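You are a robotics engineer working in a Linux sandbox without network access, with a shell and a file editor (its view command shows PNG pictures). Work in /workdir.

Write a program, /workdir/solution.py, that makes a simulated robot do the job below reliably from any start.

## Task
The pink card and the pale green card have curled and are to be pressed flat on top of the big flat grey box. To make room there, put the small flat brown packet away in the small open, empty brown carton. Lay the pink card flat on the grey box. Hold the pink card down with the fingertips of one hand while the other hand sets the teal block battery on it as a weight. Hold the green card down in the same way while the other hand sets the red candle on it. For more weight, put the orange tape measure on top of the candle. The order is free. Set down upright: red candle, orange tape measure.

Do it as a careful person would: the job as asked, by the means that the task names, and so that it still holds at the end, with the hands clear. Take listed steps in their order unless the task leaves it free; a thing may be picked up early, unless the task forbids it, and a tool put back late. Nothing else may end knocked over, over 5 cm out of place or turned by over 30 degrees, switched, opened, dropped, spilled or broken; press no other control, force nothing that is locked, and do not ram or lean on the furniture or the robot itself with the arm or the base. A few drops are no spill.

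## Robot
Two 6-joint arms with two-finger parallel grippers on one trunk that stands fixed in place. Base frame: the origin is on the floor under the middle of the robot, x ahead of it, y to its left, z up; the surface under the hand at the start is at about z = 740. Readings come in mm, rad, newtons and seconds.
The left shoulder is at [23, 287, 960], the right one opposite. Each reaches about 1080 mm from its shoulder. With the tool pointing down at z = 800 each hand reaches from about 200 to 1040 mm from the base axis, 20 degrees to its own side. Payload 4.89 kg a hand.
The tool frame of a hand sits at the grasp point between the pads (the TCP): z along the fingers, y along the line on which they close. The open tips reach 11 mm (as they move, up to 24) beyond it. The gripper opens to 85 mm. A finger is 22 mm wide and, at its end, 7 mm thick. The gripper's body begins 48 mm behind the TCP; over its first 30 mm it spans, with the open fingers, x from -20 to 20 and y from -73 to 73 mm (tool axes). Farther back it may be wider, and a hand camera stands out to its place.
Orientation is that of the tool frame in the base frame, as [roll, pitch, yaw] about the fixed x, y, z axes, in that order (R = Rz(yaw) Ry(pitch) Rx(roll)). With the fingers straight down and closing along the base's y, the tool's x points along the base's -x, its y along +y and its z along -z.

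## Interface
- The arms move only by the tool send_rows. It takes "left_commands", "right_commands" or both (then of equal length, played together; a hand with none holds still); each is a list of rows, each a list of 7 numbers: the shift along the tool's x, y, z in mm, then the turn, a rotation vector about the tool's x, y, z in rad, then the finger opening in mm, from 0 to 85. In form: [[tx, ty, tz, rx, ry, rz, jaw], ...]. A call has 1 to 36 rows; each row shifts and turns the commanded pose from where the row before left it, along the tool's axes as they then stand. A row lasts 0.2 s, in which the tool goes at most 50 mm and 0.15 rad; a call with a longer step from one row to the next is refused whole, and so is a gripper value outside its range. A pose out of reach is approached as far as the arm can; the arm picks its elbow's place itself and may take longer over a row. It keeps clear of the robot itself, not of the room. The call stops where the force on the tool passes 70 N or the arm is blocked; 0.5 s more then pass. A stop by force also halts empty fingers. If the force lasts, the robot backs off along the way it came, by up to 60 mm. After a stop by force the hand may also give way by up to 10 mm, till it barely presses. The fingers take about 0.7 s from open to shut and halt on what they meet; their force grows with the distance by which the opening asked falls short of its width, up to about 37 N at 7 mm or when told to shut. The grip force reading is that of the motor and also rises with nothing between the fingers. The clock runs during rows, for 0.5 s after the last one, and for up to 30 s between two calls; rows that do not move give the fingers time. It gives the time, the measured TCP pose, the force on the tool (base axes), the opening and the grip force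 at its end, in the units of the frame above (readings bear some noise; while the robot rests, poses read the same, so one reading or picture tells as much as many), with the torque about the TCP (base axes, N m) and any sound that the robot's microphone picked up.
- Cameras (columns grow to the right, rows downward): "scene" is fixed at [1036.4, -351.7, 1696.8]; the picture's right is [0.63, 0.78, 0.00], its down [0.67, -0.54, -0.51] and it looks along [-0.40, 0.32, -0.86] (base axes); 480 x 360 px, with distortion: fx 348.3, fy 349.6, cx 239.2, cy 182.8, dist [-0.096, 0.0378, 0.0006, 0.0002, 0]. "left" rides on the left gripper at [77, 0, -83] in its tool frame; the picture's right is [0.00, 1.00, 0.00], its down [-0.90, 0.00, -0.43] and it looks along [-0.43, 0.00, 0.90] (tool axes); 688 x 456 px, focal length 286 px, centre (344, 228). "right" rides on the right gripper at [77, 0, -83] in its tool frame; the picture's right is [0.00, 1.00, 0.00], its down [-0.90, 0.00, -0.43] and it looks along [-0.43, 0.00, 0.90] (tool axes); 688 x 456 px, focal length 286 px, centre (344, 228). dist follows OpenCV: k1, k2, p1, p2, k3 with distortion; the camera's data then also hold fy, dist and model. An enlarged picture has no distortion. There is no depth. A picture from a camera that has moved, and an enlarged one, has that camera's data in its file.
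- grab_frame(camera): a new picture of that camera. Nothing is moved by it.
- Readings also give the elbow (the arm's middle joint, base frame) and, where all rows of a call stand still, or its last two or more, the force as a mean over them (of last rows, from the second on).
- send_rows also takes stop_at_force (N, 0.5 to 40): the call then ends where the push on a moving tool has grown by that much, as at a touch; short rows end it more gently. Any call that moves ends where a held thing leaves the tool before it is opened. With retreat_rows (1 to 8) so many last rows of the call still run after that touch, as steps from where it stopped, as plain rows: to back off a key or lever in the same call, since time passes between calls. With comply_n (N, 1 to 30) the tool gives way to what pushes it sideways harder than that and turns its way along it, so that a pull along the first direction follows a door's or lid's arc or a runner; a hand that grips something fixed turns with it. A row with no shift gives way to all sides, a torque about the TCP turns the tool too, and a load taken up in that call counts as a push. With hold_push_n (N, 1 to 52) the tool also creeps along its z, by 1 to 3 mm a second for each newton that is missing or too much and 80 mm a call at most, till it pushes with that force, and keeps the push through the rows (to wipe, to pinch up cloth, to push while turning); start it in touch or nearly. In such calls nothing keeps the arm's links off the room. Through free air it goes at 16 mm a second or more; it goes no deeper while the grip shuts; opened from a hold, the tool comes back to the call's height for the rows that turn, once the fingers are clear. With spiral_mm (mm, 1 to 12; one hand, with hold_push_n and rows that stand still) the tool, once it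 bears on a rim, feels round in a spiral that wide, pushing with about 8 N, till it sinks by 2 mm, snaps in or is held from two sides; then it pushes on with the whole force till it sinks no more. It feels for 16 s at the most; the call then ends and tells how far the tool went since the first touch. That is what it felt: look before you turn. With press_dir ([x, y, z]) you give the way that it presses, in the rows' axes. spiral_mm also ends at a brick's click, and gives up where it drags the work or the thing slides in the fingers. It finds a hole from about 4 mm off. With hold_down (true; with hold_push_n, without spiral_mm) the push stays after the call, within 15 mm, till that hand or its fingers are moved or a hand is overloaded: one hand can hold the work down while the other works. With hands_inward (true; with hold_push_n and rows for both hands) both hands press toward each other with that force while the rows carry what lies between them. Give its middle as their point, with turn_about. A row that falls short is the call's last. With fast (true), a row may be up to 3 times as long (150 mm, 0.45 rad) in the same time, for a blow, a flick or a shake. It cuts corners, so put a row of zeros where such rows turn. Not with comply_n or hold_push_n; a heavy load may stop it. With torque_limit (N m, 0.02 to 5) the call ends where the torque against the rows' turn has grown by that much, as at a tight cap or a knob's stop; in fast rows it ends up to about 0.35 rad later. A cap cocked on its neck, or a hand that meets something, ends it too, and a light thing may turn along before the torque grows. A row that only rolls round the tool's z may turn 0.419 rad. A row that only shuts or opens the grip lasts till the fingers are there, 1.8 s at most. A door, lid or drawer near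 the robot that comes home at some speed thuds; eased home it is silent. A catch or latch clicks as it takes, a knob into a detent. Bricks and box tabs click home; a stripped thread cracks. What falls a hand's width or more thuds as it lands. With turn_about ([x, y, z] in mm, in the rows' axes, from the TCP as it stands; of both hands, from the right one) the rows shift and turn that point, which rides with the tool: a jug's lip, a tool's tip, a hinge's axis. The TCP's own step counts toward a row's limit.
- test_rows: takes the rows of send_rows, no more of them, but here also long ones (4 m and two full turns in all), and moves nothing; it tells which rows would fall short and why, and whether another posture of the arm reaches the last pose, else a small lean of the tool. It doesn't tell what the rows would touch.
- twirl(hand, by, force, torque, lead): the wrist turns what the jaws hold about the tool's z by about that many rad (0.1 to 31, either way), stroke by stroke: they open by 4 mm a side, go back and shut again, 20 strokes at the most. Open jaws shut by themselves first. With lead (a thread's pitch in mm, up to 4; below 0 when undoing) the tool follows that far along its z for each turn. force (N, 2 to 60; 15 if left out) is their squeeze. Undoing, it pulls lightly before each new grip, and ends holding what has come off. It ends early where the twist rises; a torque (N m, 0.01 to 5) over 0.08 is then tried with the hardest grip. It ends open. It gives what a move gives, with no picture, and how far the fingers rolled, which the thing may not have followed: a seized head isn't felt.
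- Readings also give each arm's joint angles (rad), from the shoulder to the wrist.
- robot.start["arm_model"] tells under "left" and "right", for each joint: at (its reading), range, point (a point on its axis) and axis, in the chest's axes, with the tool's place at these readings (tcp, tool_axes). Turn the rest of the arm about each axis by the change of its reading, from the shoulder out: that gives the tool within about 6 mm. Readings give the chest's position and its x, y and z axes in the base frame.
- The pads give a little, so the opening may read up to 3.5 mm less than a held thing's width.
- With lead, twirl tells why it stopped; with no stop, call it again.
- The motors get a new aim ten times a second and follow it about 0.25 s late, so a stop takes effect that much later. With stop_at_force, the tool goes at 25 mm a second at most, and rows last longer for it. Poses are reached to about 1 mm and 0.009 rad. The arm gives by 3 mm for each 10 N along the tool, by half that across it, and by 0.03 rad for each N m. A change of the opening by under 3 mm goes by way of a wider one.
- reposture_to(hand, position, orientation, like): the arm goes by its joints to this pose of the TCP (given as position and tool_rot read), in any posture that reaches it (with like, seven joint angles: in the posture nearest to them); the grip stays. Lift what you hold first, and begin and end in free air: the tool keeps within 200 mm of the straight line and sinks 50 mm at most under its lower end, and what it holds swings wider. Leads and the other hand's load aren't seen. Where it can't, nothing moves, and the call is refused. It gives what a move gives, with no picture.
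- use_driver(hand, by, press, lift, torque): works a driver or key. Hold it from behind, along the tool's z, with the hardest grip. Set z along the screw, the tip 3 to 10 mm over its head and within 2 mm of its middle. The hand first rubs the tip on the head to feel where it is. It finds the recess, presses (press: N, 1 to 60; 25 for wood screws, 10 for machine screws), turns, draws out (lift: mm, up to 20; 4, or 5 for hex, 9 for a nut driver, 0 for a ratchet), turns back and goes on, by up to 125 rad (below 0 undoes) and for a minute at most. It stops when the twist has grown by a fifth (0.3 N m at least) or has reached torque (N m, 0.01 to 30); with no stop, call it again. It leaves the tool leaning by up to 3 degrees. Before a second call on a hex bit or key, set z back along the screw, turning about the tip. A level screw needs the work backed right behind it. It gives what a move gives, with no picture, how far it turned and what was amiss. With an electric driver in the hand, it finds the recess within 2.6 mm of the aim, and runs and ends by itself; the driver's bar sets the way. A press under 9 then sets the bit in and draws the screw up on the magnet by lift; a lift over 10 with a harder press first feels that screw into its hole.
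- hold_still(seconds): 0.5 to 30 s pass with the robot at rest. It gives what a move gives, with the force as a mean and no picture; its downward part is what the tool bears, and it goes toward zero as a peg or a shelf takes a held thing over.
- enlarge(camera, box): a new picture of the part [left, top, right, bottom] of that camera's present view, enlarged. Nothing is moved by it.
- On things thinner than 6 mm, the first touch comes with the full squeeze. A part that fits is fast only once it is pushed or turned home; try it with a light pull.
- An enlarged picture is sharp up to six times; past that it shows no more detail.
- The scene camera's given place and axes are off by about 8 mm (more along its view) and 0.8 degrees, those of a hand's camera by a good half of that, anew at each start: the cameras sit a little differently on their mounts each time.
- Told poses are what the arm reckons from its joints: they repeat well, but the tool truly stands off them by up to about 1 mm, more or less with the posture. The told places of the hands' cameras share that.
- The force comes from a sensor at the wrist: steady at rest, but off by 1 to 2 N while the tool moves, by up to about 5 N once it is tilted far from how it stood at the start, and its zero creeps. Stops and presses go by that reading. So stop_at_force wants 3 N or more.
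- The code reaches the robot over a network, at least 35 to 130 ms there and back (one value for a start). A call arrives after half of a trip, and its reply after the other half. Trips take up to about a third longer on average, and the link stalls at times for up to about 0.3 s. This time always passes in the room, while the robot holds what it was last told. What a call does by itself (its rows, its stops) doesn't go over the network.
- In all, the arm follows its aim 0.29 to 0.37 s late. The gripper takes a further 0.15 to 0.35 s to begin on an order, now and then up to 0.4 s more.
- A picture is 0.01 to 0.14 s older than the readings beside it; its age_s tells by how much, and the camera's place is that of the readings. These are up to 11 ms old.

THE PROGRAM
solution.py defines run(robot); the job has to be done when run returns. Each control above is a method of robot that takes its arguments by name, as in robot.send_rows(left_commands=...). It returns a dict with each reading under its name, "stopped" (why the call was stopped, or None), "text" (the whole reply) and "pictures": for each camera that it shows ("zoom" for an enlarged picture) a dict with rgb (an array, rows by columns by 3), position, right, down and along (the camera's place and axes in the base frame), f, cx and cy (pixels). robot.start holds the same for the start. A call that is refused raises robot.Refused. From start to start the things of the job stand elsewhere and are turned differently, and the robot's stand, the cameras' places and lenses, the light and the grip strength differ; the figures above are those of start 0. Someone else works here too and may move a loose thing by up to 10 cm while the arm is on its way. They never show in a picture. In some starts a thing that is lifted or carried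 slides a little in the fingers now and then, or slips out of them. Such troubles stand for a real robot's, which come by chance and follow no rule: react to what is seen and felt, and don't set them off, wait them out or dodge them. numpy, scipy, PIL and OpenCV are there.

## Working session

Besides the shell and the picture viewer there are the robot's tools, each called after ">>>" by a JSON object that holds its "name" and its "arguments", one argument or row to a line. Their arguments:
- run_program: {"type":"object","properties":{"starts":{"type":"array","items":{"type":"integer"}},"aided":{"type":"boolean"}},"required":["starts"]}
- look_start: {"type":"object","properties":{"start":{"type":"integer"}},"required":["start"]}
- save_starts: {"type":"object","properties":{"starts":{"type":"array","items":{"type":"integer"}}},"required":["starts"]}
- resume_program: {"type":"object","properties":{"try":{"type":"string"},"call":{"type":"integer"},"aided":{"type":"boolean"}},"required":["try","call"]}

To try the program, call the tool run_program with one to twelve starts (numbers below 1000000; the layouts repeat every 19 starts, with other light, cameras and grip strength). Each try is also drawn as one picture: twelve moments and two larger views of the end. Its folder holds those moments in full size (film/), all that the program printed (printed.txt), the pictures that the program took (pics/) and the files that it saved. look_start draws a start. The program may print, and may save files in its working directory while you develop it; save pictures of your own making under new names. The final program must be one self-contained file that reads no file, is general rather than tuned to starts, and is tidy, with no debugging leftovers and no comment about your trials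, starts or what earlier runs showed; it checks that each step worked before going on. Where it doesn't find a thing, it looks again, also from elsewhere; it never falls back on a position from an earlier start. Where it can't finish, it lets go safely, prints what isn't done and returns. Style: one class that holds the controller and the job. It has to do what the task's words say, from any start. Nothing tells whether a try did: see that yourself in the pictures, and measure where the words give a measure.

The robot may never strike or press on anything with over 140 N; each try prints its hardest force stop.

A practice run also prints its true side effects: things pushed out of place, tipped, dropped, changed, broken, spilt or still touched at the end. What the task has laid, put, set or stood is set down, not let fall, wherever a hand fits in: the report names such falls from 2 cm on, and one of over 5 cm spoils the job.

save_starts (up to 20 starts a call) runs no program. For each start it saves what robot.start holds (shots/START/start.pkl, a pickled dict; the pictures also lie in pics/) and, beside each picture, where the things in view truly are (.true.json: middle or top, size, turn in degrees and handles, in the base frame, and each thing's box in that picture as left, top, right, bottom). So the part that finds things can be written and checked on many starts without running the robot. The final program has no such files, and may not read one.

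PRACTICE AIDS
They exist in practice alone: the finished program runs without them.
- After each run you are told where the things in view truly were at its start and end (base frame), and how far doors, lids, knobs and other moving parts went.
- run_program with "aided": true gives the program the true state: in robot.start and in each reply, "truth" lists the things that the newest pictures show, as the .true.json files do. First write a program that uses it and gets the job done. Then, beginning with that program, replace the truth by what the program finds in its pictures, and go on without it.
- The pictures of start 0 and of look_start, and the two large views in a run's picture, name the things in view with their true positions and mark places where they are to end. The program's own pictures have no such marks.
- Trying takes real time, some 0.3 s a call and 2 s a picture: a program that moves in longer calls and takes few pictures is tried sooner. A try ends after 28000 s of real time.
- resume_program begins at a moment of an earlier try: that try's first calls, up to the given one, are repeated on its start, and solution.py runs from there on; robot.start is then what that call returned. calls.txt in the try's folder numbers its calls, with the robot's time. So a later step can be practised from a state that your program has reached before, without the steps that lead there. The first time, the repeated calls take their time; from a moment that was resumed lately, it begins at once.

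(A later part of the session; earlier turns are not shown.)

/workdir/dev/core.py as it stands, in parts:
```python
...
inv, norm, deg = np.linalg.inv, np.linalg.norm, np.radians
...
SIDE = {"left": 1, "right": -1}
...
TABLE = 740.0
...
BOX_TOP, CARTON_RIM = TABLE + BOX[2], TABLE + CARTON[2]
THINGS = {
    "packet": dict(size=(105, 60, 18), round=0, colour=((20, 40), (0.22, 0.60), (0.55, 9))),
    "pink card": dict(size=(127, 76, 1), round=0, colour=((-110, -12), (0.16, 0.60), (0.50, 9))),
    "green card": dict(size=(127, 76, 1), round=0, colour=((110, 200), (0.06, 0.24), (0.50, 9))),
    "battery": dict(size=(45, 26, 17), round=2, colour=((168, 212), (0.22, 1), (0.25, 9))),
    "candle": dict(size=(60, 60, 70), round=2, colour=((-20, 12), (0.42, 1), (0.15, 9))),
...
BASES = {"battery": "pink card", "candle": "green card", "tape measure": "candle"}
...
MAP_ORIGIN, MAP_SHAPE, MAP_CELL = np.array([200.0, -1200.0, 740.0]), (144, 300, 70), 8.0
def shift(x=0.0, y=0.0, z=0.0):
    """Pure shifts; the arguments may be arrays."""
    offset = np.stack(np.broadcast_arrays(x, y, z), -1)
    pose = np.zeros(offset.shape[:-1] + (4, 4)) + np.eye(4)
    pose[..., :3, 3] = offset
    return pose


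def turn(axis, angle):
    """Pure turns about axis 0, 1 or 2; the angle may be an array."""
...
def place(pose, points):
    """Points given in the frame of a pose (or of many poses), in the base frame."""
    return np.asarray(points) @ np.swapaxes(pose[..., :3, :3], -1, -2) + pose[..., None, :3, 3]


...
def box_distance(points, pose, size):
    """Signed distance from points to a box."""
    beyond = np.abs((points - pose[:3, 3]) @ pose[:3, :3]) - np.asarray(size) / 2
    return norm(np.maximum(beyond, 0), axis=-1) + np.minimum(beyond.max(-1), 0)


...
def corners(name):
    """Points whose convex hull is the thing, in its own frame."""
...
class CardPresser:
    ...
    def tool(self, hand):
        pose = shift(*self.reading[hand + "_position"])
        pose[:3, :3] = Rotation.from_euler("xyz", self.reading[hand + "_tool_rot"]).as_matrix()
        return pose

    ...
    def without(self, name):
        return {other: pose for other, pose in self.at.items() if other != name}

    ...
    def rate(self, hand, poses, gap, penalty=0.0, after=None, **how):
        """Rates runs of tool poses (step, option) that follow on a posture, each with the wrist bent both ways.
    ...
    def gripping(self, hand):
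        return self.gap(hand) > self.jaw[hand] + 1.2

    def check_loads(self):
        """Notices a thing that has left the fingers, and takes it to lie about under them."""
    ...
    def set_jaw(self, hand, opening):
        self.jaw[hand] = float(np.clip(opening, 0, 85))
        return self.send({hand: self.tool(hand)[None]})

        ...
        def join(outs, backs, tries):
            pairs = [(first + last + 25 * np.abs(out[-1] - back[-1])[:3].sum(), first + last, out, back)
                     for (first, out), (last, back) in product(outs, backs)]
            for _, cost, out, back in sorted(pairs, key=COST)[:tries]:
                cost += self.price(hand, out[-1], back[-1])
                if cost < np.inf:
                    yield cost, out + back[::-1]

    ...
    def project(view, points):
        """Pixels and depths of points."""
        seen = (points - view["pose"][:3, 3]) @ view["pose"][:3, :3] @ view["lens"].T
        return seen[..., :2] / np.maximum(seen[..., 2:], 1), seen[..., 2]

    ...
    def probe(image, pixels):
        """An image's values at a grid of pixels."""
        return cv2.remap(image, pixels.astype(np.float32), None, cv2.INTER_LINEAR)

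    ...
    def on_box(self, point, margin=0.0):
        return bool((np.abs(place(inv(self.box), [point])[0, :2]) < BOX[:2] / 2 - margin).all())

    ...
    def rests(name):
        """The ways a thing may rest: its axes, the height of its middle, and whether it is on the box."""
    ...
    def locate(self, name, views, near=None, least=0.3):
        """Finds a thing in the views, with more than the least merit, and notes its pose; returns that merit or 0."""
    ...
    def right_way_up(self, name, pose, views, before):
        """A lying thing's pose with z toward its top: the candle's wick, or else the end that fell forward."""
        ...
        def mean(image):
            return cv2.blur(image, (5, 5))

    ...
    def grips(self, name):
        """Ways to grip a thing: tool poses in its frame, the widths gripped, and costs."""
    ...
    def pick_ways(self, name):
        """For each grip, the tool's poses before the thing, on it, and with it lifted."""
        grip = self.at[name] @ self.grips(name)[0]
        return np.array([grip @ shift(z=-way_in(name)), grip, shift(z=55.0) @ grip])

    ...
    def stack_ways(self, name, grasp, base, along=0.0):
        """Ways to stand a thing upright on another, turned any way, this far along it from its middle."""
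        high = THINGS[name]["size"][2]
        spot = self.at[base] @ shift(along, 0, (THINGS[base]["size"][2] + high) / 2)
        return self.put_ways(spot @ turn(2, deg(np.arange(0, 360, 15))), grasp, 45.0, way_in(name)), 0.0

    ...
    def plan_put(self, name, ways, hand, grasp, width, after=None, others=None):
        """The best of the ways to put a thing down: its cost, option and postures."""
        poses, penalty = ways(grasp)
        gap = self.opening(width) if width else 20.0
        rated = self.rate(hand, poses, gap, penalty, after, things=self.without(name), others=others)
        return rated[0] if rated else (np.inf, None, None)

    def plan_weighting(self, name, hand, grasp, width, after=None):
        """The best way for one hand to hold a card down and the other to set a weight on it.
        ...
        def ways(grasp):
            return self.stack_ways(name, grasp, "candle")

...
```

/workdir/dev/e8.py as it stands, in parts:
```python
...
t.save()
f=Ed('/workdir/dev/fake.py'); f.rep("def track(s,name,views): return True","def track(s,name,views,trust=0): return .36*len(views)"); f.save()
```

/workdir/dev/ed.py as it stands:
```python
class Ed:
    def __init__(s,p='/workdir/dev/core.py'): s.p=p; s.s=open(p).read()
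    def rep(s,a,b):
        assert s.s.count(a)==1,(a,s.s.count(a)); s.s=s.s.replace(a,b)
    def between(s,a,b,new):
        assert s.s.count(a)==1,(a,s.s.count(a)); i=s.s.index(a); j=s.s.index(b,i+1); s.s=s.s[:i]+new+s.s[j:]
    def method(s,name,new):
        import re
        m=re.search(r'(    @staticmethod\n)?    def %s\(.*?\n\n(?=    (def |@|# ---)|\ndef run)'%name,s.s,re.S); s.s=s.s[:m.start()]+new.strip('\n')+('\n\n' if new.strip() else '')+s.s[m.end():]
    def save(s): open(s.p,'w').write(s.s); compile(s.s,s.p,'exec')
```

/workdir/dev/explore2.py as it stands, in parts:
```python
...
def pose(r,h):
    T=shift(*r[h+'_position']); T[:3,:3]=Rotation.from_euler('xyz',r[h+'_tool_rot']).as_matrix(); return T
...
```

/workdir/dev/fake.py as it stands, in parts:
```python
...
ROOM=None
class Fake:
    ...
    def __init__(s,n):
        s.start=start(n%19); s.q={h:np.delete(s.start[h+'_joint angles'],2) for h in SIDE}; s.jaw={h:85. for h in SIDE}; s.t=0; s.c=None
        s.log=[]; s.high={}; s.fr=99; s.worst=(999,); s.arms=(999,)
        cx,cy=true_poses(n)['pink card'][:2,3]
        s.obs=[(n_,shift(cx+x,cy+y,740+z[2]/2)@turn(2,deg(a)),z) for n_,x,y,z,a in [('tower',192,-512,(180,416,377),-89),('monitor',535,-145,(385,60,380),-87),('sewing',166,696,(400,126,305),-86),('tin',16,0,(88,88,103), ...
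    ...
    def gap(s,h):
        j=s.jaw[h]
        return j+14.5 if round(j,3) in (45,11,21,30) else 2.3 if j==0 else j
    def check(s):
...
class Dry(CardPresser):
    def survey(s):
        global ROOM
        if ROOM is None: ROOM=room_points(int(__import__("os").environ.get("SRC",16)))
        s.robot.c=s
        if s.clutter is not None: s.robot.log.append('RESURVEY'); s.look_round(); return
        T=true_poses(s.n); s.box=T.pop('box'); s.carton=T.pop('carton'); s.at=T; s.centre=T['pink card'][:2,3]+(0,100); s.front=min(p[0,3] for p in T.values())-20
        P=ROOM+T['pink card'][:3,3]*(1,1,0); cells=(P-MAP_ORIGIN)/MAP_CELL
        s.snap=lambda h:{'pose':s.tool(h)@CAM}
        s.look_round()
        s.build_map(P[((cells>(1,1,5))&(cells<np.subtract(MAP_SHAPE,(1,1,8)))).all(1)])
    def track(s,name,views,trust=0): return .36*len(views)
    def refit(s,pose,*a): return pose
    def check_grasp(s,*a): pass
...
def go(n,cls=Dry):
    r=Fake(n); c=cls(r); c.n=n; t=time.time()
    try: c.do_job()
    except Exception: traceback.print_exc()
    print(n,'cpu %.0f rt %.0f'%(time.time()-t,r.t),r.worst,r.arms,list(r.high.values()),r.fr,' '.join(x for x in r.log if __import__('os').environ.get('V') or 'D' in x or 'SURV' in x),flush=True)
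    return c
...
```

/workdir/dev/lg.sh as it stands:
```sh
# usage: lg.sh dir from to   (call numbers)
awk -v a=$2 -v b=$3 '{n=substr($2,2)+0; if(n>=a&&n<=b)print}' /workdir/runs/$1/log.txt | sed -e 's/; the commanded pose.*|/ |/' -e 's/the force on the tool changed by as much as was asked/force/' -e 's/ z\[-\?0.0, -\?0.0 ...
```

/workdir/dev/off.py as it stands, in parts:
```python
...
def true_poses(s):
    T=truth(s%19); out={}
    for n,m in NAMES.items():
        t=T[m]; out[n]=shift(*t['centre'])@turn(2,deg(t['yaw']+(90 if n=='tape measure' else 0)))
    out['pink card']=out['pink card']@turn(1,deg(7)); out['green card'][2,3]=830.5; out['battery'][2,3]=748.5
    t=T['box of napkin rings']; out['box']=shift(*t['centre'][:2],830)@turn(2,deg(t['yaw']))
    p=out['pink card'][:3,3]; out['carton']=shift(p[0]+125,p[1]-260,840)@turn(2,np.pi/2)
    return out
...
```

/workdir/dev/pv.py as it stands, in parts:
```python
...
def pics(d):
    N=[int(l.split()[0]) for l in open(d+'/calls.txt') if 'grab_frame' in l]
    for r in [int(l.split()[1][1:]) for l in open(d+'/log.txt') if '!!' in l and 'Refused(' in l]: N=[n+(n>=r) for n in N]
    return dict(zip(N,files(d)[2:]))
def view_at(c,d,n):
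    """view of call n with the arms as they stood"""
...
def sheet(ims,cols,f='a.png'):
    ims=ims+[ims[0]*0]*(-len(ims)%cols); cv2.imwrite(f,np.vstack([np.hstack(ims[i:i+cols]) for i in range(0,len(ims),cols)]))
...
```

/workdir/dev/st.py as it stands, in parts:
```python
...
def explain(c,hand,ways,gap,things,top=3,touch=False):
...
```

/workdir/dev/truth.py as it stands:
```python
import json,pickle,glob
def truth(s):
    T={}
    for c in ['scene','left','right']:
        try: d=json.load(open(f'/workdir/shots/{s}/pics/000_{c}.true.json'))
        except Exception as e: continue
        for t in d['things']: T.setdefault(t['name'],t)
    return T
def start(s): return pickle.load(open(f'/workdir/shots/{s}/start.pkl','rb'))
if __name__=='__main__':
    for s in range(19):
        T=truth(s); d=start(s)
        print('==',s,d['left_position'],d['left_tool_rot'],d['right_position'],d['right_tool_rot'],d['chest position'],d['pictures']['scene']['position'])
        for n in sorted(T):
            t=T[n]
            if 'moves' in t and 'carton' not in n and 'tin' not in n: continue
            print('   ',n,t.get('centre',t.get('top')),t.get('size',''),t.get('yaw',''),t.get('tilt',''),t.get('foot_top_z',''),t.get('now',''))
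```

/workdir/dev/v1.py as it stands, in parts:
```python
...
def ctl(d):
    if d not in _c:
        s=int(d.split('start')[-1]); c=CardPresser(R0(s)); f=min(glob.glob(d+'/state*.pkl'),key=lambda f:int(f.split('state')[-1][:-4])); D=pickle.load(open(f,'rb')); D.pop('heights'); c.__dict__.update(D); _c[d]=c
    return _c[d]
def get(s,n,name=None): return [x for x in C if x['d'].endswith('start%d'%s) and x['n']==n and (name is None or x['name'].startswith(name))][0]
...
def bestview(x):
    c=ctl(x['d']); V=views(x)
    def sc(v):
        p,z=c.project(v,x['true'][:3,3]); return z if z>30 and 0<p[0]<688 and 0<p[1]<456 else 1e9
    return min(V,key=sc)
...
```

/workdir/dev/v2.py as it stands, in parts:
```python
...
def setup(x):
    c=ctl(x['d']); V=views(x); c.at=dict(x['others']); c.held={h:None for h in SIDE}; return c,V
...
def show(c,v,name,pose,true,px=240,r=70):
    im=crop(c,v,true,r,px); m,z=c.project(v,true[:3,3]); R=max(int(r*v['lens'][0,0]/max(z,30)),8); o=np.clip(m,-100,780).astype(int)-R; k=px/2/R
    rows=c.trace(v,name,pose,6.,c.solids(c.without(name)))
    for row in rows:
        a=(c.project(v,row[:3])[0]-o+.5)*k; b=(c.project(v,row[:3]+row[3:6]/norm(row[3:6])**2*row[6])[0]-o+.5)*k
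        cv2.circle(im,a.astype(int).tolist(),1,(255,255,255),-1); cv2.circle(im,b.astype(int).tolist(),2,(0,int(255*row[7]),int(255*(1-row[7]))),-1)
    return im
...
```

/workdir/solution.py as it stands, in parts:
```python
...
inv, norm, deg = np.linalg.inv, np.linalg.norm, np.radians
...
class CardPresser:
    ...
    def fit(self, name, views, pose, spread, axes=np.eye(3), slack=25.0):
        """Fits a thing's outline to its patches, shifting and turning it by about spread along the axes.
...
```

```bash
cd /workdir/dev; python3 -c "
from truth import truth
T=truth(3)
for n in ('index card','green index card','orange tape measure','teal nine volt battery'): print(T[n])"
cat > t15.py <<'EOF'
from v2 import *
E=[]
for d in RUNS:
    X=[x for x in C if x['d']==d and x['name']=='pink card' and x['kind']=='track' and 5<x['tilt']<9]
    X=[x for x in X if norm(x['true']-X[0]['true'])<2]
    if len(X)<3: continue
    V=[]
    for x in (X[0],X[1],X[-1]): c,v=setup(x); V+=v
    T=X[0]['true']; out=[]
    for k in (2,3):
        m,p=c.fit('pink card',V[:k],shift(0,0,5)@T,(30,30,25,.2,.2,.8)); out.append(np.r_[p[:3,3]-T[:3,3],place(p,[(-51,0,0)])[0,2]-place(T,[(-51,0,0)])[0,2],100*p[:2,2],m])
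    o=X[-1]['told']; out.append(np.r_[o[:3,3]-T[:3,3],place(o,[(-51*np.sign(o[0,0]),0,0)])[0,2]-place(T,[(-51,0,0)])[0,2],100*o[:2,2],0]); E.append(out)
E=np.array(E); print(len(E)); print(E.mean(0)); print(E.std(0))
EOF
python3 t15.py
```

```text
{'name': 'index card', 'centre': [435.0, -50.0, 852.0], 'size': [127.0, 76.0, 2.0], 'yaw': 0.0, 'tilt': 7, 'foot_top_z': [843.0, 860.0], 'box': [160, 142, 209, 181]}
{'name': 'green index card', 'centre': [733.0, -54.0, 830.0], 'size': [127.0, 1.0, 76.0], 'yaw': -97.0, 'tilt': 90, 'foot_top_z': [830.0, 831.0], 'box': [233, 203, 291, 251]}
{'name': 'orange tape measure', 'centre': [790.0, -171.0, 774.0], 'size': [36.0, 60.0, 68.0], 'yaw': 176.0, 'tilt': 0, 'foot_top_z': [740.0, 808.0], 'box': [236, 267, 260, 296]}
{'name': 'teal nine volt battery', 'centre': [432.0, 429.0, 748.0], 'size': [45.0, 26.0, 17.0], 'yaw': -2.0, 'tilt': 0, 'foot_top_z': [740.0, 757.0], 'box': [278, 106, 290, 116]}
20
[[ 0.64 -0.27  3.17  2.04  9.96 -1.12  0.72]
 [ 0.63 -0.31  2.19  1.47 10.76 -0.54  1.05]
 [-1.42  2.97 -2.1  -3.55  9.35 -0.05  0.  ]]
[[ 0.79  0.99  1.18  1.38  1.32  2.57  0.05]
 [ 0.89  0.79  0.86  0.87  0.96  2.74  0.08]
 [10.04 14.28 25.13 26.22  2.41  1.02  0.  ]]
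```

```bash
cd /workdir/dev; cat > e9.py <<'EOF'
from ed import Ed
e=Ed()
e.rep('"pink card": dict(size=(127, 76, 1)','"pink card": dict(size=(127, 76, 2)')
e.rep('corner * (size[1] / 2 - 11), 1.5)','corner * (size[1] / 2 - 11), 0.5)')
e.rep('shift(*self.at[name][:2, 3], BOX_TOP + 0.5)','shift(*self.at[name][:2, 3], BOX_TOP + 1)')
e.rep('across, 0.5)','across, THINGS[card]["size"][2] / 2)')
e.save()
EOF
python3 e9.py; bash lg.sh 008_start37 109 160 150 | grep -v travel; cat > t16.py <<'EOF'
from v2 import *
d=RUNS[-1]; c=ctl(d); c.at=dict(get(37,115,'c')['others']); c.origin={'candle':np.eye(4)}; ims=[]
N=[n for n in pics(d) if 113<=n<=160]; print(N)
for group in ([118],[120],[115,118,120],[n for n in N if 121<n<153],[n for n in N if n>152]):
    V=[view_at(c,d,n) for n in group]; m=c.locate('candle',V,least=.1)
    if m:
        p=c.at['candle']; print(group[:4],m,p[:3,3],p[:3,2]); v=min(V,key=lambda v:norm(c.project(v,p[:3,3])[0]-(344,228))+c.project(v,p[:3,3])[1])
        im=show(c,v,'candle',p,p); cv2.circle(im,(120+(c.project(v,place(p,[(0,0,50)]))[0][0]-c.project(v,p[:3,3])[0])*c.project(v,p[:3,3])[1]/286*120/70).astype(int).tolist(),5,(255,255,0),1); ims.append(im)
    else: print(group,'none')
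sheet(ims,5)
EOF
python3 t16.py
```

```text
#111 =set_jaw 45.00 right <[679.6, 256.1, 786.2] y-150 z[0.11, 0.07, -0.99]> gap 59.5
#112 find green card
#112 make_way right [[ 0.58 0.5 1.37 1.86 1.57 -2.04]]
#113 stop: stopped in row 10 (right hand): the held thing left the tool | []
#113 !! make_way RuntimeError('the candle slipped out of the fingers') 
#113 work_on candle . 1
#113 find candle
#115 =track candle False <[534.6, 71.2, 775] y0> TRUE [614, 215, 770] y-1.0 t90 [0.46]
#115 make_way right [[ 0.21 0.43 1.33 1.43 1.28 -2.46]]
#118 =track candle False <[534.6, 71.2, 775] y0> TRUE [614, 215, 770] y-1.0 t90 [0.46]
#120 =track candle False <[534.6, 71.2, 775] y0> TRUE [614, 215, 770] y-1.0 t90 [0.40,0.03]
#120 look_round
#152 weight_card candle
#152 take candle .
#155 =track candle True <[614.8, 210.8, 775] y0> TRUE [614, 215, 770] y-1.0 t90 [0.70]
#155 =settle 4.63
#158 =set_jaw 45.00 right <[614.8, 210.8, 796.9] y-90 z[-0.01, 0, -1]> gap 56.4
#159 find green card
#159 make_way right [[ 0.51 0.66 1.11 1.77 1.57 -0.01]]
[115, 118, 120, 124, 125, 127, 128, 130, 131, 133, 134, 136, 137, 139, 140, 142, 143, 145, 146, 148, 149, 151, 152, 154, 155]
[118] none
[120] none
[115, 118, 120] 0.2842804796059328 [614.17 213.62 770.  ] [-0.01 -1.   -0.  ]
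[124, 125, 127, 128] 2.1623659280050784 [612.88 212.25 770.  ] [0.02 1.   0.  ]
[154, 155] 0.23741284078892844 [615.11 213.7  770.  ] [-0.01 -1.   -0.  ]
```

View /workdir/dev/a.png

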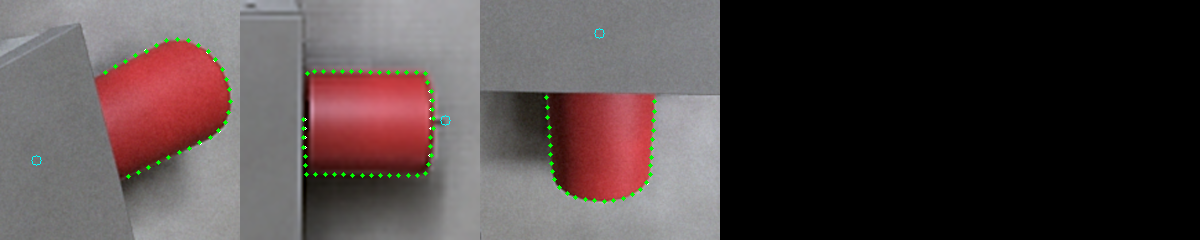

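```bash
cd /workdir/dev; cat > e10.py <<'EOF'
from ed import Ed
e=Ed()
e.between('''        both = [pose, pose @ turn(0, np.pi)]''','''    def track(''','''        def evidence(pose):
            forward = 0 if before is None else pose[:3, 2] @ (pose[:3, 3] - place(before, [(0, 0, -200)])[0])
            return 0.08 * np.sign(forward) + (sum(wick(pose)) if name == "candle" else 0)

        return pose if pose[2, 2] > 0.5 else max(pose, pose @ turn(0, np.pi), key=evidence)

''')
e.rep('''        if merit > 0.1:
            self.at[name] = pose
''','''        if merit > 0.1:
            self.at[name] = self.right_way_up(name, pose, views, known)
''')
e.rep('''            self.check_loads()
''','''            for hand in SIDE:
                self.check_load(hand, part.get(hand, self.tool(hand)[None]))
''')
e.method('check_loads','''
    def check_load(self, hand, path):
        """Notices a thing that has left the fingers, and takes it to lie under where they were a second before."""
        if self.held[hand] and not self.gripping(hand):
            (name, grasp), reached = self.held[hand], norm(path - self.tool(hand), axis=(1, 2)).argmin()
            spot = (path[max(reached - 6, 0)] @ inv(grasp))[:3, 3]
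            level = BOX_TOP if self.on_box(spot) else TABLE
            self.at[name], self.held[hand] = shift(*spot[:2], level + THINGS[name]["size"][2] / 2), None
            raise RuntimeError(f"the {name} slipped out of the fingers")
''')
e.save()
EOF
python3 e10.py; cat > t17.py <<'EOF'
from v2 import *
d=RUNS[-1]; c=ctl(d); N=[n for n in pics(d) if 113<=n<=160]
T=P(613,213,770,90)@turn(1,np.pi/2); print(T[:3,2])
def wick(pose,view):
    middle = place(pose, [(0, 0, 41)])[0]
    pixel, depth = c.project(view, middle)
    grid = pixel + np.mgrid[-9:10, -9:10].T * 0.7 * view["lens"][0, 0] / max(depth, 30)
    light = c.probe(view["rgb"], grid).max(2) + np.float32(20)
    return (1 - light / cv2.morphologyEx(light, cv2.MORPH_CLOSE, np.ones((7, 7))))[4:-4, 4:-4].max(),depth
for n in N:
    v=view_at(c,d,n); a,z=wick(T,v); b,_=wick(T@turn(0,np.pi),v)
    if a or b: print('%d z%.0f %.2f %.2f'%(n,z,a,b),end=' | ')
print()
# upright candles: the top against a wickless spot
for x in [x for x in C if x['name']=='candle' and x['kind']=='track' and x['true'][2,3]==775][:14]:
    c=ctl(x['d']); v=bestview(x); print('%.2f %.2f'%(wick(x['true'],v)[0],wick(x['true']@shift(16),v)[0]),end=' | ')
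EOF
python3 t17.py
```

```text
[0. 1. 0.]
115 z219 0.04 0.05 | 120 z564 0.03 0.05 | 124 z645 0.33 0.02 | 125 z643 0.01 0.03 | 127 z689 0.51 0.31 | 128 z744 0.02 0.04 | 130 z639 0.43 0.07 | 131 z610 0.01 0.03 | 133 z697 0.37 0.02 | 134 z735 0.02 0.03 | 136 z621 0.42 0.03 | 139 z508 0.22 0.01 | 151 z485 0.67 0.51 | 152 z643 0.01 0.02 | 154 z484 0.01 0.01 | 155 z221 0.02 0.06 | 
0.62 0.01 | 0.63 0.01 | 0.63 0.15 | 0.08 0.08 | 0.49 0.11 | 0.49 0.09 | 0.47 0.47 | 0.18 0.07 | 0.49 0.14 | 0.47 0.55 | 0.33 0.07 | 0.49 0.65 | 0.51 0.02 | 0.44 0.01 | 
```

```bash
cd /workdir/dev; python3 - <<'EOF'
from ed import Ed
f=Ed('/workdir/dev/fake.py')
f.rep("return j+14.5 if round(j,3) in (45,11,21,30) else 2.3 if j==0 else j","return 2.3 if j==0 else j+14.5 if s.shut.get(h)==j else j")
f.rep("s.log=[];","s.log=[]; s.shut={};")
f.rep("    def refit(","""    def set_jaw(s,hand,opening):
        s.robot.shut[hand]=opening if opening<s.jaw[hand]-20 else None
        return super().set_jaw(hand,opening)
    def put_back(s,hand):
        s.robot.log.append('PARKD'); n=s.held[hand][0]; super().put_back(hand); s.robot.log.append('D%s'%s.at[n][:3,2].round(1))
    def refit(""")
f.rep("        s.snap=lambda","""        if __import__('os').environ.get('LIE'):
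            rng=np.random.default_rng(s.n); s.done={'packet'}; T.pop('packet'); g=T['green card']
            for k in range(99):
                p=s.box@shift(*rng.uniform(-60,60,2),1)@turn(2,rng.uniform(0,3))
                if min(box_distance(place(p,corners('pink card')),g,(127,76,1)).min(),box_distance(place(g,corners('pink card')),p,(127,76,1)).min(),norm(p[:2,3]-g[:2,3])-100)>10: break
            T['pink card']=p; c0=true_poses(s.n)['pink card']
            for n in BASES:
                ax,h,_=[r for r in s.rests(n) if not r[2]][rng.integers(1,2 if n=='candle' else 3)]
                T[n]=shift(*T[n][:2,3],h)@turn(2,rng.uniform(0,7))@ax
            P=ROOM+c0[:3,3]*(1,1,0); cells=(P-MAP_ORIGIN)/MAP_CELL
        s.snap=lambda""")
f.save()
EOF
cat all.sh; time bash all.sh 2>&1 | cut -c1-220
```

```text
cd /workdir/dev; export OMP_NUM_THREADS=1
(python3 fake.py 0 1 2 3 4 5 6 7 8 9 > o1.txt 2>&1 & SRC=11 python3 fake.py 10 11 12 13 14 15 16 17 18 > o2.txt 2>&1; wait; cat o1.txt o2.txt | grep -v "job is done")
0 cpu 10 rt 237 (25, 'tin', 'right', 54, 76) (34, 144, '') [186, 234, 249, 171, 240] 19 
1 cpu 18 rt 234 (16, 'sewing', 'left', 31, 133) (33, 141, '') [184, 248, 180, 305, 240] 16 
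2 cpu 10 rt 244 (10, 'sewing', 'left', 31, 145) (32, 153, '') [221, 168, 301, 206, 239] 19 
3 cpu 9 rt 235 (9, 'sewing', 'left', 58, 121) (25, 102, '') [188, 166, 180, 221, 240] 20 
4 cpu 15 rt 227 (25, 'tin', 'right', 51, 80) (35, 142, '') [184, 251, 180, 229, 240] 6 
5 cpu 19 rt 249 (11, 'tower', 'right', 19, 207) (29, 154, '') [184, 167, 180, 230, 239] 20 R(t7 y97 D1.3)
6 cpu 17 rt 234 (14, 'sewing', 'left', 43, 124) (30, 155, '') [184, 168, 180, 171, 240] 19 
7 cpu 14 rt 219 (30, 'sewing', 'left', 31, 132) (33, 71, '') [187, 168, 145, 170, 240] 19 
8 cpu 9 rt 251 (5, 'tower', 'right', 13, 180, [378.0, -94.0, 1072.0], 6, ['weight_card', 'hold_down', 'touch_down', 'line']) (8, 156, ['work_on', 'weight_card', 'set_down', 'touch_down']) [176, 212, 400, 406, 240] 19 L(t
9 cpu 12 rt 255 (25, 'tin', 'right', 51, 90) (32, 158, '') [188, 350, 304, 205, 240] -57 
10 cpu 12 rt 228 (30, 'tin', 'left', 54, 85) (27, 140, '') [188, 168, 145, 192, 239] 19 
11 cpu 12 rt 307 (1, 'sewing', 'left', 18, 182, [707.0, 368.0, 1057.0], 10, ['weight_card', 'take', 'set_jaw', 'set_jaw']) (26, 221, '') [184, 168, 260, 290, 240] 19 L(t38 y118 cu D1.3)
12 cpu 15 rt 229 (7, 'sewing', 'left', 31, 131, [526.0, 377.0, 1021.0], 11, ['approach', 'approach', 'travel', 'follow']) (18, 168, '') [184, 168, 303, 232, 240] 19 
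13 cpu 11 rt 270 (12, 'sewing', 'left', 31, 145) (20, 204, '') [188, 168, 212, 239, 272] -29 
14 cpu 13 rt 241 (16, 'sewing', 'right', 35, 169) (31, 148, '') [180, 234, 182, 170, 240] 19 
15 cpu 9 rt 228 (30, 'tin', 'left', 54, 79) (32, 139, '') [184, 168, 305, 171, 240] 19 
16 cpu 21 rt 262 (21, 'sewing', 'left', 31, 137) (28, 208, '') [189, 399, 263, 330, 240] 19 
17 cpu 12 rt 238 (28, 'sewing', 'left', 40, 139) (32, 147, '') [218, 168, 145, 205, 240] 19 
18 cpu 11 rt 229 (31, 'tin', 'left', 54, 79) (32, 140, '') [184, 168, 304, 229, 240] 19 
real	2m12.099s
user	4m3.526s
sys	0m1.944s
```

```bash
cd /workdir/dev; time LIE=1 bash all.sh 2>&1 | cut -c1-200
```

```text
there is no clear way to do the next step
there is no clear way to do the next step
0 cpu 16 rt 243 (32, 'sewing', 'left', 15, 131) (24, 116, '') [309, 477, 370] 20 L(t7 y-67 D2.2) PARKD D[-1.   0.2 -0. ]
/workdir/dev/core.py:354: UserWarning: Gimbal lock detected. Setting third angle to zero since it is not possible to uniquely determine all angles.
  reply = self.robot.send_rows(**{hand + "_commands": self.rows(hand, poses).tolist()
there is no clear way to do the next step
there is no clear way to do the next step
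1 cpu 14 rt 237 (38, 'sewing', 'left', 54, 130) (32, 123, '') [305, 329, 270] -63 L(t0 y0 D2.2) PARKD D[-1.  -0.1 -0. ]
there is no clear way to do the next step
there is no clear way to do the next step
there is no clear way to do the next step
there is no clear way to do the next step
there is no clear way to do the next step
there is no clear way to do the next step
there is no clear way to do the next step
there is no clear way to do the next step
Not in place: candle, tape measure
2 cpu 13 rt 226 (19, 'sewing', 'left', 57, 214) (29, 104, '') [334] 19 L(t7 y-137 cu D2.2) PARKD D[-1.  -0.2  0. ] RESURVEY
there is no clear way to do the next step
there is no clear way to do the next step
there is no clear way to do the next step
there is no clear way to do the next step
there is no clear way to do the next step
there is no clear way to do the next step
there is no clear way to do the next step
there is no clear way to do the next step
Not in place: battery
3 cpu 26 rt 353 (20, 'sewing', 'left', 40, 38) (33, 241, '') [167, 213, 348] 19 L(t0 y0 D2.2) PARKD D[-1.   0.2  0. ] L(t0 y0 D2.2) PARKD D[-1.  -0.2  0. ] RESURVEY L(t0 y0 D2.2) PARKD D[-1.  -0.1  0.
there is no clear way to do the next step
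there is no clear way to do the next step
there is no clear way to do the next step
there is no clear way to do the next step
4 cpu 19 rt 283 (-17, 'sewing', 'left', 24, 142, [643.0, 328.0, 1054.0], -3, ['work_on', 'weight_card', 'take', 'line']) (32, 123, '') [398, 348, 374] 17 L(t0 y0 D2.2) PARKD D[-1.  -0.1  0. ] L(t15 y-
there is no clear way to do the next step
there is no clear way to do the next step
there is no clear way to do the next step
there is no clear way to do the next step
there is no clear way to do the next step
there is no clear way to do the next step
there is no clear way to do the next step
there is no clear way to do the next step
there is no clear way to do the next step
there is no clear way to do the next step
there is no clear way to do the next step
there is no clear way to do the next step
Not in place: battery, tape measure
5 cpu 20 rt 364 (12, 'sewing', 'left', 31, 204) (17, 238, '') [202, 276] 19 L(t8 y79 D2.2) PARKD D[-1.  -0.3 -0. ] R(t0 y0 D2.2) PARKD D[-1.  -0.2 -0. ] RESURVEY R(t0 y0 D2.2) PARKD D[-1.  -0.2 -0. ] 
there is no clear way to do the next step
there is no clear way to do the next step
there is no clear way to do the next step
there is no clear way to do the next step
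there is no clear way to do the next step
there is no clear way to do the next step
Not in place: battery
6 cpu 21 rt 325 (25, 'tower', 'right', 12, 309) (33, 247, '') [202, 321, 579] 7 L(t7 y-138 cu D2.2) PARKD D[-1.  -0.1  0. ] L(t0 y0 D2.2) PARKD D[-1.  -0.1 -0. ] RESURVEY R(t0 y0 D2.2) PARKD D[-1. -0.
there is no clear way to do the next step
there is no clear way to do the next step
there is no clear way to do the next step
there is no clear way to do the next step
there is no clear way to do the next step
there is no clear way to do the next step
Not in place: battery
7 cpu 27 rt 318 (5, 'sewing', 'right', 31, 210, [534.0, 370.0, 934.0], 12, ['approach', 'approach', 'travel', 'follow']) (24, 250, '') [167, 369, 363] 19 L(t8 y-148 cu D2.2) PARKD D[-1.   0.1  0. ] L(
there is no clear way to do the next step
there is no clear way to do the next step
there is no clear way to do the next step
there is no clear way to do the next step
there is no clear way to do the next step
there is no clear way to do the next step
there is no clear way to do the next step
there is no clear way to do the next step
Not in place: candle, tape measure
8 cpu 8 rt 223 (20, 'sewing', 'left', 25, 39) (29, 101, '') [384] 20 L(t15 y-101 cu D2.2) PARKD D[-1.  0.  0.] RESURVEY
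9 cpu 6 rt 184 (31, 'sewing', 'left', 54, 70) (22, 110, '') [180, 225, 269] 18 R(t22 y-154 cu D1.3)
there is no clear way to do the next step
there is no clear way to do the next step
there is no clear way to do the next step
there is no clear way to do the next step
there is no clear way to do the next step
there is no clear way to do the next step
Not in place: battery
10 cpu 22 rt 316 (1, 'sewing', 'left', 19, 206, [764.0, 471.0, 1036.0], 9, ['work_on', 'weight_card', 'take', 'line']) (13, 243, '') [167, 264, 387] 19 L(t7 y-147 cu D2.2) PARKD D[-1.   0.2 -0. ] L(t0
there is no clear way to do the next step
there is no clear way to do the next step
there is no clear way to do the next step
there is no clear way to do the next step
there is no clear way to do the next step
there is no clear way to do the next step
there is no clear way to do the next step
there is no clear way to do the next step
Not in place: candle, tape measure
11 cpu 12 rt 235 (33, 'sewing', 'left', 40, 41) (25, 116, '') [197] 19 L(t0 y0 D2.2) PARKD D[-1.   0.1  0. ] RESURVEY
there is no clear way to do the next step
there is no clear way to do the next step
there is no clear way to do the next step
there is no clear way to do the next step
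there is no clear way to do the next step
there is no clear way to do the next step
there is no clear way to do the next step
there is no clear way to do the next step
Not in place: battery
12 cpu 29 rt 350 (7, 'sewing', 'left', 31, 39, [529.0, 372.0, 946.0], 13, ['approach', 'approach', 'travel', 'follow']) (19, 285, '') [167, 242, 341] -39 L(t0 y0 D2.2) PARKD D[-1.   0.1  0. ] L(t0 y0 
there is no clear way to do the next step
there is no clear way to do the next step
there is no clear way to do the next step
there is no clear way to do the next step
there is no clear way to do the next step
there is no clear way to do the next step
there is no clear way to do the next step
there is no clear way to do the next step
Not in place: battery
13 cpu 19 rt 477 (16, 'tower', 'right', 19, 339) (9, 369, '') [228, 310, 239] 19 L(t8 y-152 cu D2.2) PARKD D[-1.  -0.1  0. ] PARKD D[-0.9  0.3 -0. ] RESURVEY PARKD D[-1.   0.2 -0. ] PARKD D[-1.   0.1 
/workdir/dev/core.py:354: UserWarning: Gimbal lock detected. Setting third angle to zero since it is not possible to uniquely determine all angles.
  reply = self.robot.send_rows(**{hand + "_commands": self.rows(hand, poses).tolist()
there is no clear way to do the next step
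there is no clear way to do the next step
there is no clear way to do the next step
there is no clear way to do the next step
there is no clear way to do the next step
there is no clear way to do the next step
there is no clear way to do the next step
there is no clear way to do the next step
Not in place: battery
14 cpu 22 rt 369 (17, 'sewing', 'right', 31, 219) (28, 319, '') [187, 230, 273] 19 L(t0 y0 D2.2) PARKD D[-1.  0.  0.] R(t0 y0 D2.2) PARKD D[-1.  -0.1  0. ] RESURVEY R(t0 y0 D2.2) PARKD D[-1.   0.2  0.
there is no clear way to do the next step
there is no clear way to do the next step
there is no clear way to do the next step
there is no clear way to do the next step
15 cpu 16 rt 263 (21, 'sewing', 'left', 45, 30) (26, 202, '') [366, 206, 269] 20 L(t7 y-114 D2.2) PARKD D[-1.   0.1  0. ] R(t38 y93 cu D2.2) PARKD D[-1.   0.1 -0. ]
there is no clear way to do the next step
there is no clear way to do the next step
16 cpu 11 rt 231 (27, 'sewing', 'left', 45, 30) (17, 152, '') [298, 204, 302] 20 L(t8 y-116 D2.2) PARKD D[-1. -0.  0.] R(t68 y12 D1.3)
there is no clear way to do the next step
there is no clear way to do the next step
there is no clear way to do the next step
there is no clear way to do the next step
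there is no clear way to do the next step
there is no clear way to do the next step
Not in place: battery
17 cpu 27 rt 345 (26, 'monitor', 'right', 31, 280) (14, 267, '') [167, 311, 355] 4 L(t0 y0 D2.2) PARKD D[-1.  -0.2  0. ] L(t0 y0 D2.2) PARKD D[-1.   0.2  0. ] RESURVEY L(t0 y0 D2.2) PARKD D[-1.   0.2 
there is no clear way to do the next step
there is no clear way to do the next step
there is no clear way to do the next step
there is no clear way to do the next step
there is no clear way to do the next step
there is no clear way to do the next step
Not in place: battery
18 cpu 24 rt 312 (38, 'sewing', 'left', 40, 40) (18, 253, '') [167, 205, 240] 19 L(t0 y0 D2.2) PARKD D[-1.  0.  0.] L(t0 y0 D2.2) PARKD D[-1.   0.1 -0. ] RESURVEY L(t0 y0 D2.2) PARKD D[-1.   0.1 -0. ]
real	3m1.613s
user	5m47.945s
sys	0m1.940s
```

```bash
cd /workdir/dev; cat > t18.py <<'EOF'
from fake import *
from st import why,explain
n=int(sys.argv[1]); name=sys.argv[2]; k=int(sys.argv[3]); r=Fake(n); c=Dry(r); c.n=n; c.survey(); c.at.pop('packet'); c.at.pop('pink card'); g=c.at['green card']
ax,h,_=[q for q in c.rests(name) if q[2]][k]
spots=[c.box@shift(x,y) for x in (-100,100) for y in (-85,85)]; s=max(spots,key=lambda p:norm(p[:2,3]-g[:2,3]))
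if name=='tape measure': c.at['candle']=shift(*g[:2,3],866)
for yaw in (0,90,180,270):
    c.at[name]=shift(*s[:2,3],h)@turn(2,deg(yaw))@ax; G,W,P=c.grips(name); ways=c.pick_ways(name); print('top',c.at[name][:3,2],c.at[name][:3,3])
    for hand in SIDE:
        out=[]
        for cost,o,q in c.rate(hand,ways,85.,P,things=c.without(name)):
            z=G[o][:3,2]
            if z[2]>-.3: continue
            put=c.plan_put(name,lambda g:c.stack_ways(name,g,BASES[name]),hand,G[o],W[o],q[-1])[0]
            out.append('w%d t%.0f%s %.1f/%.1f/%.1f'%(W[o],np.degrees(np.arcsin(-z[2])),'u' if ways[1,o][2,0]>0 else 'd',cost,put,c.plan_weighting(name,hand,G[o],W[o],q[-1])[0] if name=='candle' else 0))
        print('  ',hand,' | '.join(out[:7]))
EOF
python3 t18.py 2 candle 1; python3 t18.py 5 "tape measure" 2
```

```text
top [1. 0. 0.] [630. 135. 860.]
   left w60 t22u 0.3/inf/inf | w60 t30u 0.4/inf/inf | w60 t37u 0.5/4.9/5.3 | w60 t45u 0.6/0.3/0.7 | w60 t22d 0.7/1.2/1.8 | w60 t30d 0.8/1.0/1.6 | w60 t37d 0.9/0.6/1.2
   right 
top [0. 1. 0.] [630. 135. 860.]
   left w60 t22d 0.7/1.1/1.8 | w60 t22u 0.7/inf/inf | w60 t30d 1.1/1.1/1.6 | w60 t30u 1.2/inf/inf | w60 t37d 1.5/0.5/1.1 | w60 t37u 1.6/4.9/5.4 | w60 t45d 1.9/0.3/0.8
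   right 
top [-1.  0.  0.] [630. 135. 860.]
   left w60 t22d 0.4/1.1/1.8 | w60 t22u 0.7/inf/inf | w60 t30d 0.7/1.1/1.6 | w60 t30u 0.9/inf/inf | w60 t37d 1.2/0.4/1.0 | w60 t30u 1.3/inf/inf | w60 t22u 1.3/inf/inf
   right w60 t22d 0.6/1.2/2.1 | w60 t22u 0.6/7.3/3.1 | w60 t30d 0.7/1.1/1.7 | w60 t30u 0.8/3.0/2.1 | w60 t37d 0.9/0.7/1.6 | w60 t37u 1.0/1.7/1.8 | w60 t45d 1.2/0.4/1.0
top [-0. -1.  0.] [630. 135. 860.]
   left w60 t22u 0.3/inf/inf | w60 t22d 0.4/1.2/1.8 | w60 t30u 0.4/inf/inf | w60 t30d 0.5/1.1/1.6 | w60 t37u 0.6/4.9/5.3 | w60 t37d 0.7/0.4/1.0 | w60 t45u 0.7/0.3/0.7
   right w60 t22d 0.4/1.2/2.0 | w60 t22u 0.4/7.1/2.9 | w60 t30d 0.4/1.0/1.6 | w60 t30u 0.5/2.7/1.9 | w60 t37d 0.6/0.7/1.5 | w60 t37u 0.6/1.4/1.6 | w60 t45u 0.9/0.4/1.0
top [ 0. -1.  0.] [923.12  30.41 847.5 ]
   left 
   right 
top [ 1. -0.  0.] [923.12  30.41 847.5 ]
   left 
   right 
top [0. 1. 0.] [923.12  30.41 847.5 ]
   left w60 t30d 3.6/0.5/0.0 | w60 t30u 3.7/0.3/0.0
   right 
top [-1.  0.  0.] [923.12  30.41 847.5 ]
   left w60 t22d 0.4/0.5/0.0 | w60 t30d 0.4/0.3/0.0 | w60 t22u 0.6/0.4/0.0 | w60 t30u 0.6/0.3/0.0 | w60 t38d 0.7/0.2/0.0 | w60 t38u 0.7/0.2/0.0 | w60 t45u 0.9/0.2/0.0
   right w60 t30d 0.4/0.8/0.0 | w60 t22d 0.5/1.1/0.0 | w60 t22u 0.5/1.4/0.0 | w60 t30u 0.6/0.9/0.0 | w60 t38d 0.7/0.4/0.0 | w60 t38u 0.9/0.4/0.0 | w60 t45u 5.5/0.3/0.0
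```

```bash
cd /workdir/dev; cat > t19.py <<'EOF'
from fake import *
from st import why,explain
c=go(int(sys.argv[1])); name=sys.argv[2]
print({k:(v[:3,3].round(),v[:3,2].round(1)) for k,v in c.at.items()},c.held, c.box[:3,3])
for c.daring in (1.,2.2):
  G,W,P=c.grips(name); ways=c.pick_ways(name); print(np.isfinite(P).sum(),np.unique(W))
  for hand in SIDE:
    R=c.rate(hand,ways,85.,P,things=c.without(name)); print(hand,len(R))
    if not R: explain(c,hand,ways[:,np.isfinite(P)],85.,c.without(name),2)
EOF
LIE=1 python3 t19.py 2 candle 2>&1 | tail -22 | cut -c1-330
```

```text
34 [60. 70.]
left 0
left 1 8 t0 y42 cu step 1 q[ 0.08  0.71  1.6   2.31  1.57 -2.33] slack 0.72 risk 52.65 clutter#-5 -16@[ 626.  387. 1017.   46.] known#19 -9@[760. 182. 814.  11.]
left 1 25 t0 y42    step 1 q[0.08 0.71 1.6  2.31 1.57 0.81] slack 0.93 risk 52.65 clutter#-5 -16@[ 626.  387. 1017.   46.] known#11 -9@[760. 182. 814.  11.]
left -1 5 t23 y42 cu step 1 q[ 0.19  1.01  0.98 -0.9  -1.88  0.89] slack 0.25 risk 1527.74 clutter#-7 81@[ 663.  295. 1068.   45.] known#19 -21@[747. 170. 811.  11.]
left -1 28 t23 y42    step 1 q[ 0.19  1.01  0.98 -0.9  -1.88 -2.26] slack 0.25 risk 1528.71 clutter#-7 81@[ 663.  295. 1068.   45.] known#11 -21@[747. 170. 811.  11.]
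right 0
right 1 26 t8 y42    step 1 q[ 0.64  1.24  0.57  1.95  1.56 -0.1 ] slack 0.54 risk 155.86 clutter#-7 98@[ 598.  -14. 1029.   45.] known#19 -13@[755. 178. 814.  11.]
right 1 27 t15 y42    step 1 q[ 0.63  1.16  0.8   2.22  1.55 -0.1 ] slack 0.76 risk 488.66 clutter#-7 90@[ 579.  -31. 1025.   45.] known#19 -17@[751. 174. 813.  11.]
right -1 2 t45 y42 cu step 1 q[ 0.62  1.37  0.28 -0.71 -1.49 -0.08] slack 0.24 risk 32546.23 clutter#-10 89@[ 487. -109. 1036.   45.] known#11 -31@[735. 160. 801.  11.]
right -1 1 t53 y42 cu step 0 q[ 0.6   0.98  0.99 -0.26 -1.47 -0.08] slack 0.89 risk 1441035.53 clutter#2 72@[567. 101. 920.  44.] known#24 -24@[696. 154. 810.   4.]
34 [60. 70.]
left 0
left 1 8 t0 y42 cu step 1 q[ 0.08  0.71  1.6   2.31  1.57 -2.33] slack 0.72 risk 47.04 clutter#-5 -10@[ 626.  387. 1017.   46.] known#19 -9@[760. 182. 814.  11.]
left 1 25 t0 y42    step 1 q[0.08 0.71 1.6  2.31 1.57 0.81] slack 0.93 risk 47.04 clutter#-5 -10@[ 626.  387. 1017.   46.] known#11 -9@[760. 182. 814.  11.]
left -1 5 t23 y42 cu step 1 q[ 0.19  1.01  0.98 -0.9  -1.88  0.89] slack 0.25 risk 1527.74 clutter#-7 92@[ 663.  295. 1068.   45.] known#19 -21@[747. 170. 811.  11.]
left -1 28 t23 y42    step 1 q[ 0.19  1.01  0.98 -0.9  -1.88 -2.26] slack 0.25 risk 1528.71 clutter#-7 92@[ 663.  295. 1068.   45.] known#11 -21@[747. 170. 811.  11.]
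right 0
right 1 26 t8 y42    step 1 q[ 0.64  1.24  0.57  1.95  1.56 -0.1 ] slack 0.54 risk 155.86 clutter#-7 124@[ 598.  -14. 1029.   45.] known#19 -13@[755. 178. 814.  11.]
right 1 27 t15 y42    step 1 q[ 0.63  1.16  0.8   2.22  1.55 -0.1 ] slack 0.76 risk 488.66 clutter#-6 112@[ 621.   -0. 1004.   45.] known#19 -17@[751. 174. 813.  11.]
right -1 2 t45 y42 cu step 1 q[ 0.62  1.37  0.28 -0.71 -1.49 -0.08] slack 0.24 risk 32546.23 clutter#0 100@[574. 107. 957.  46.] known#11 -31@[735. 160. 801.  11.]
right -1 1 t53 y42 cu step 0 q[ 0.6   0.98  0.99 -0.26 -1.47 -0.08] slack 0.89 risk 1441035.53 clutter#2 72@[567. 101. 920.  44.] known#24 -24@[696. 154. 810.   4.]
```

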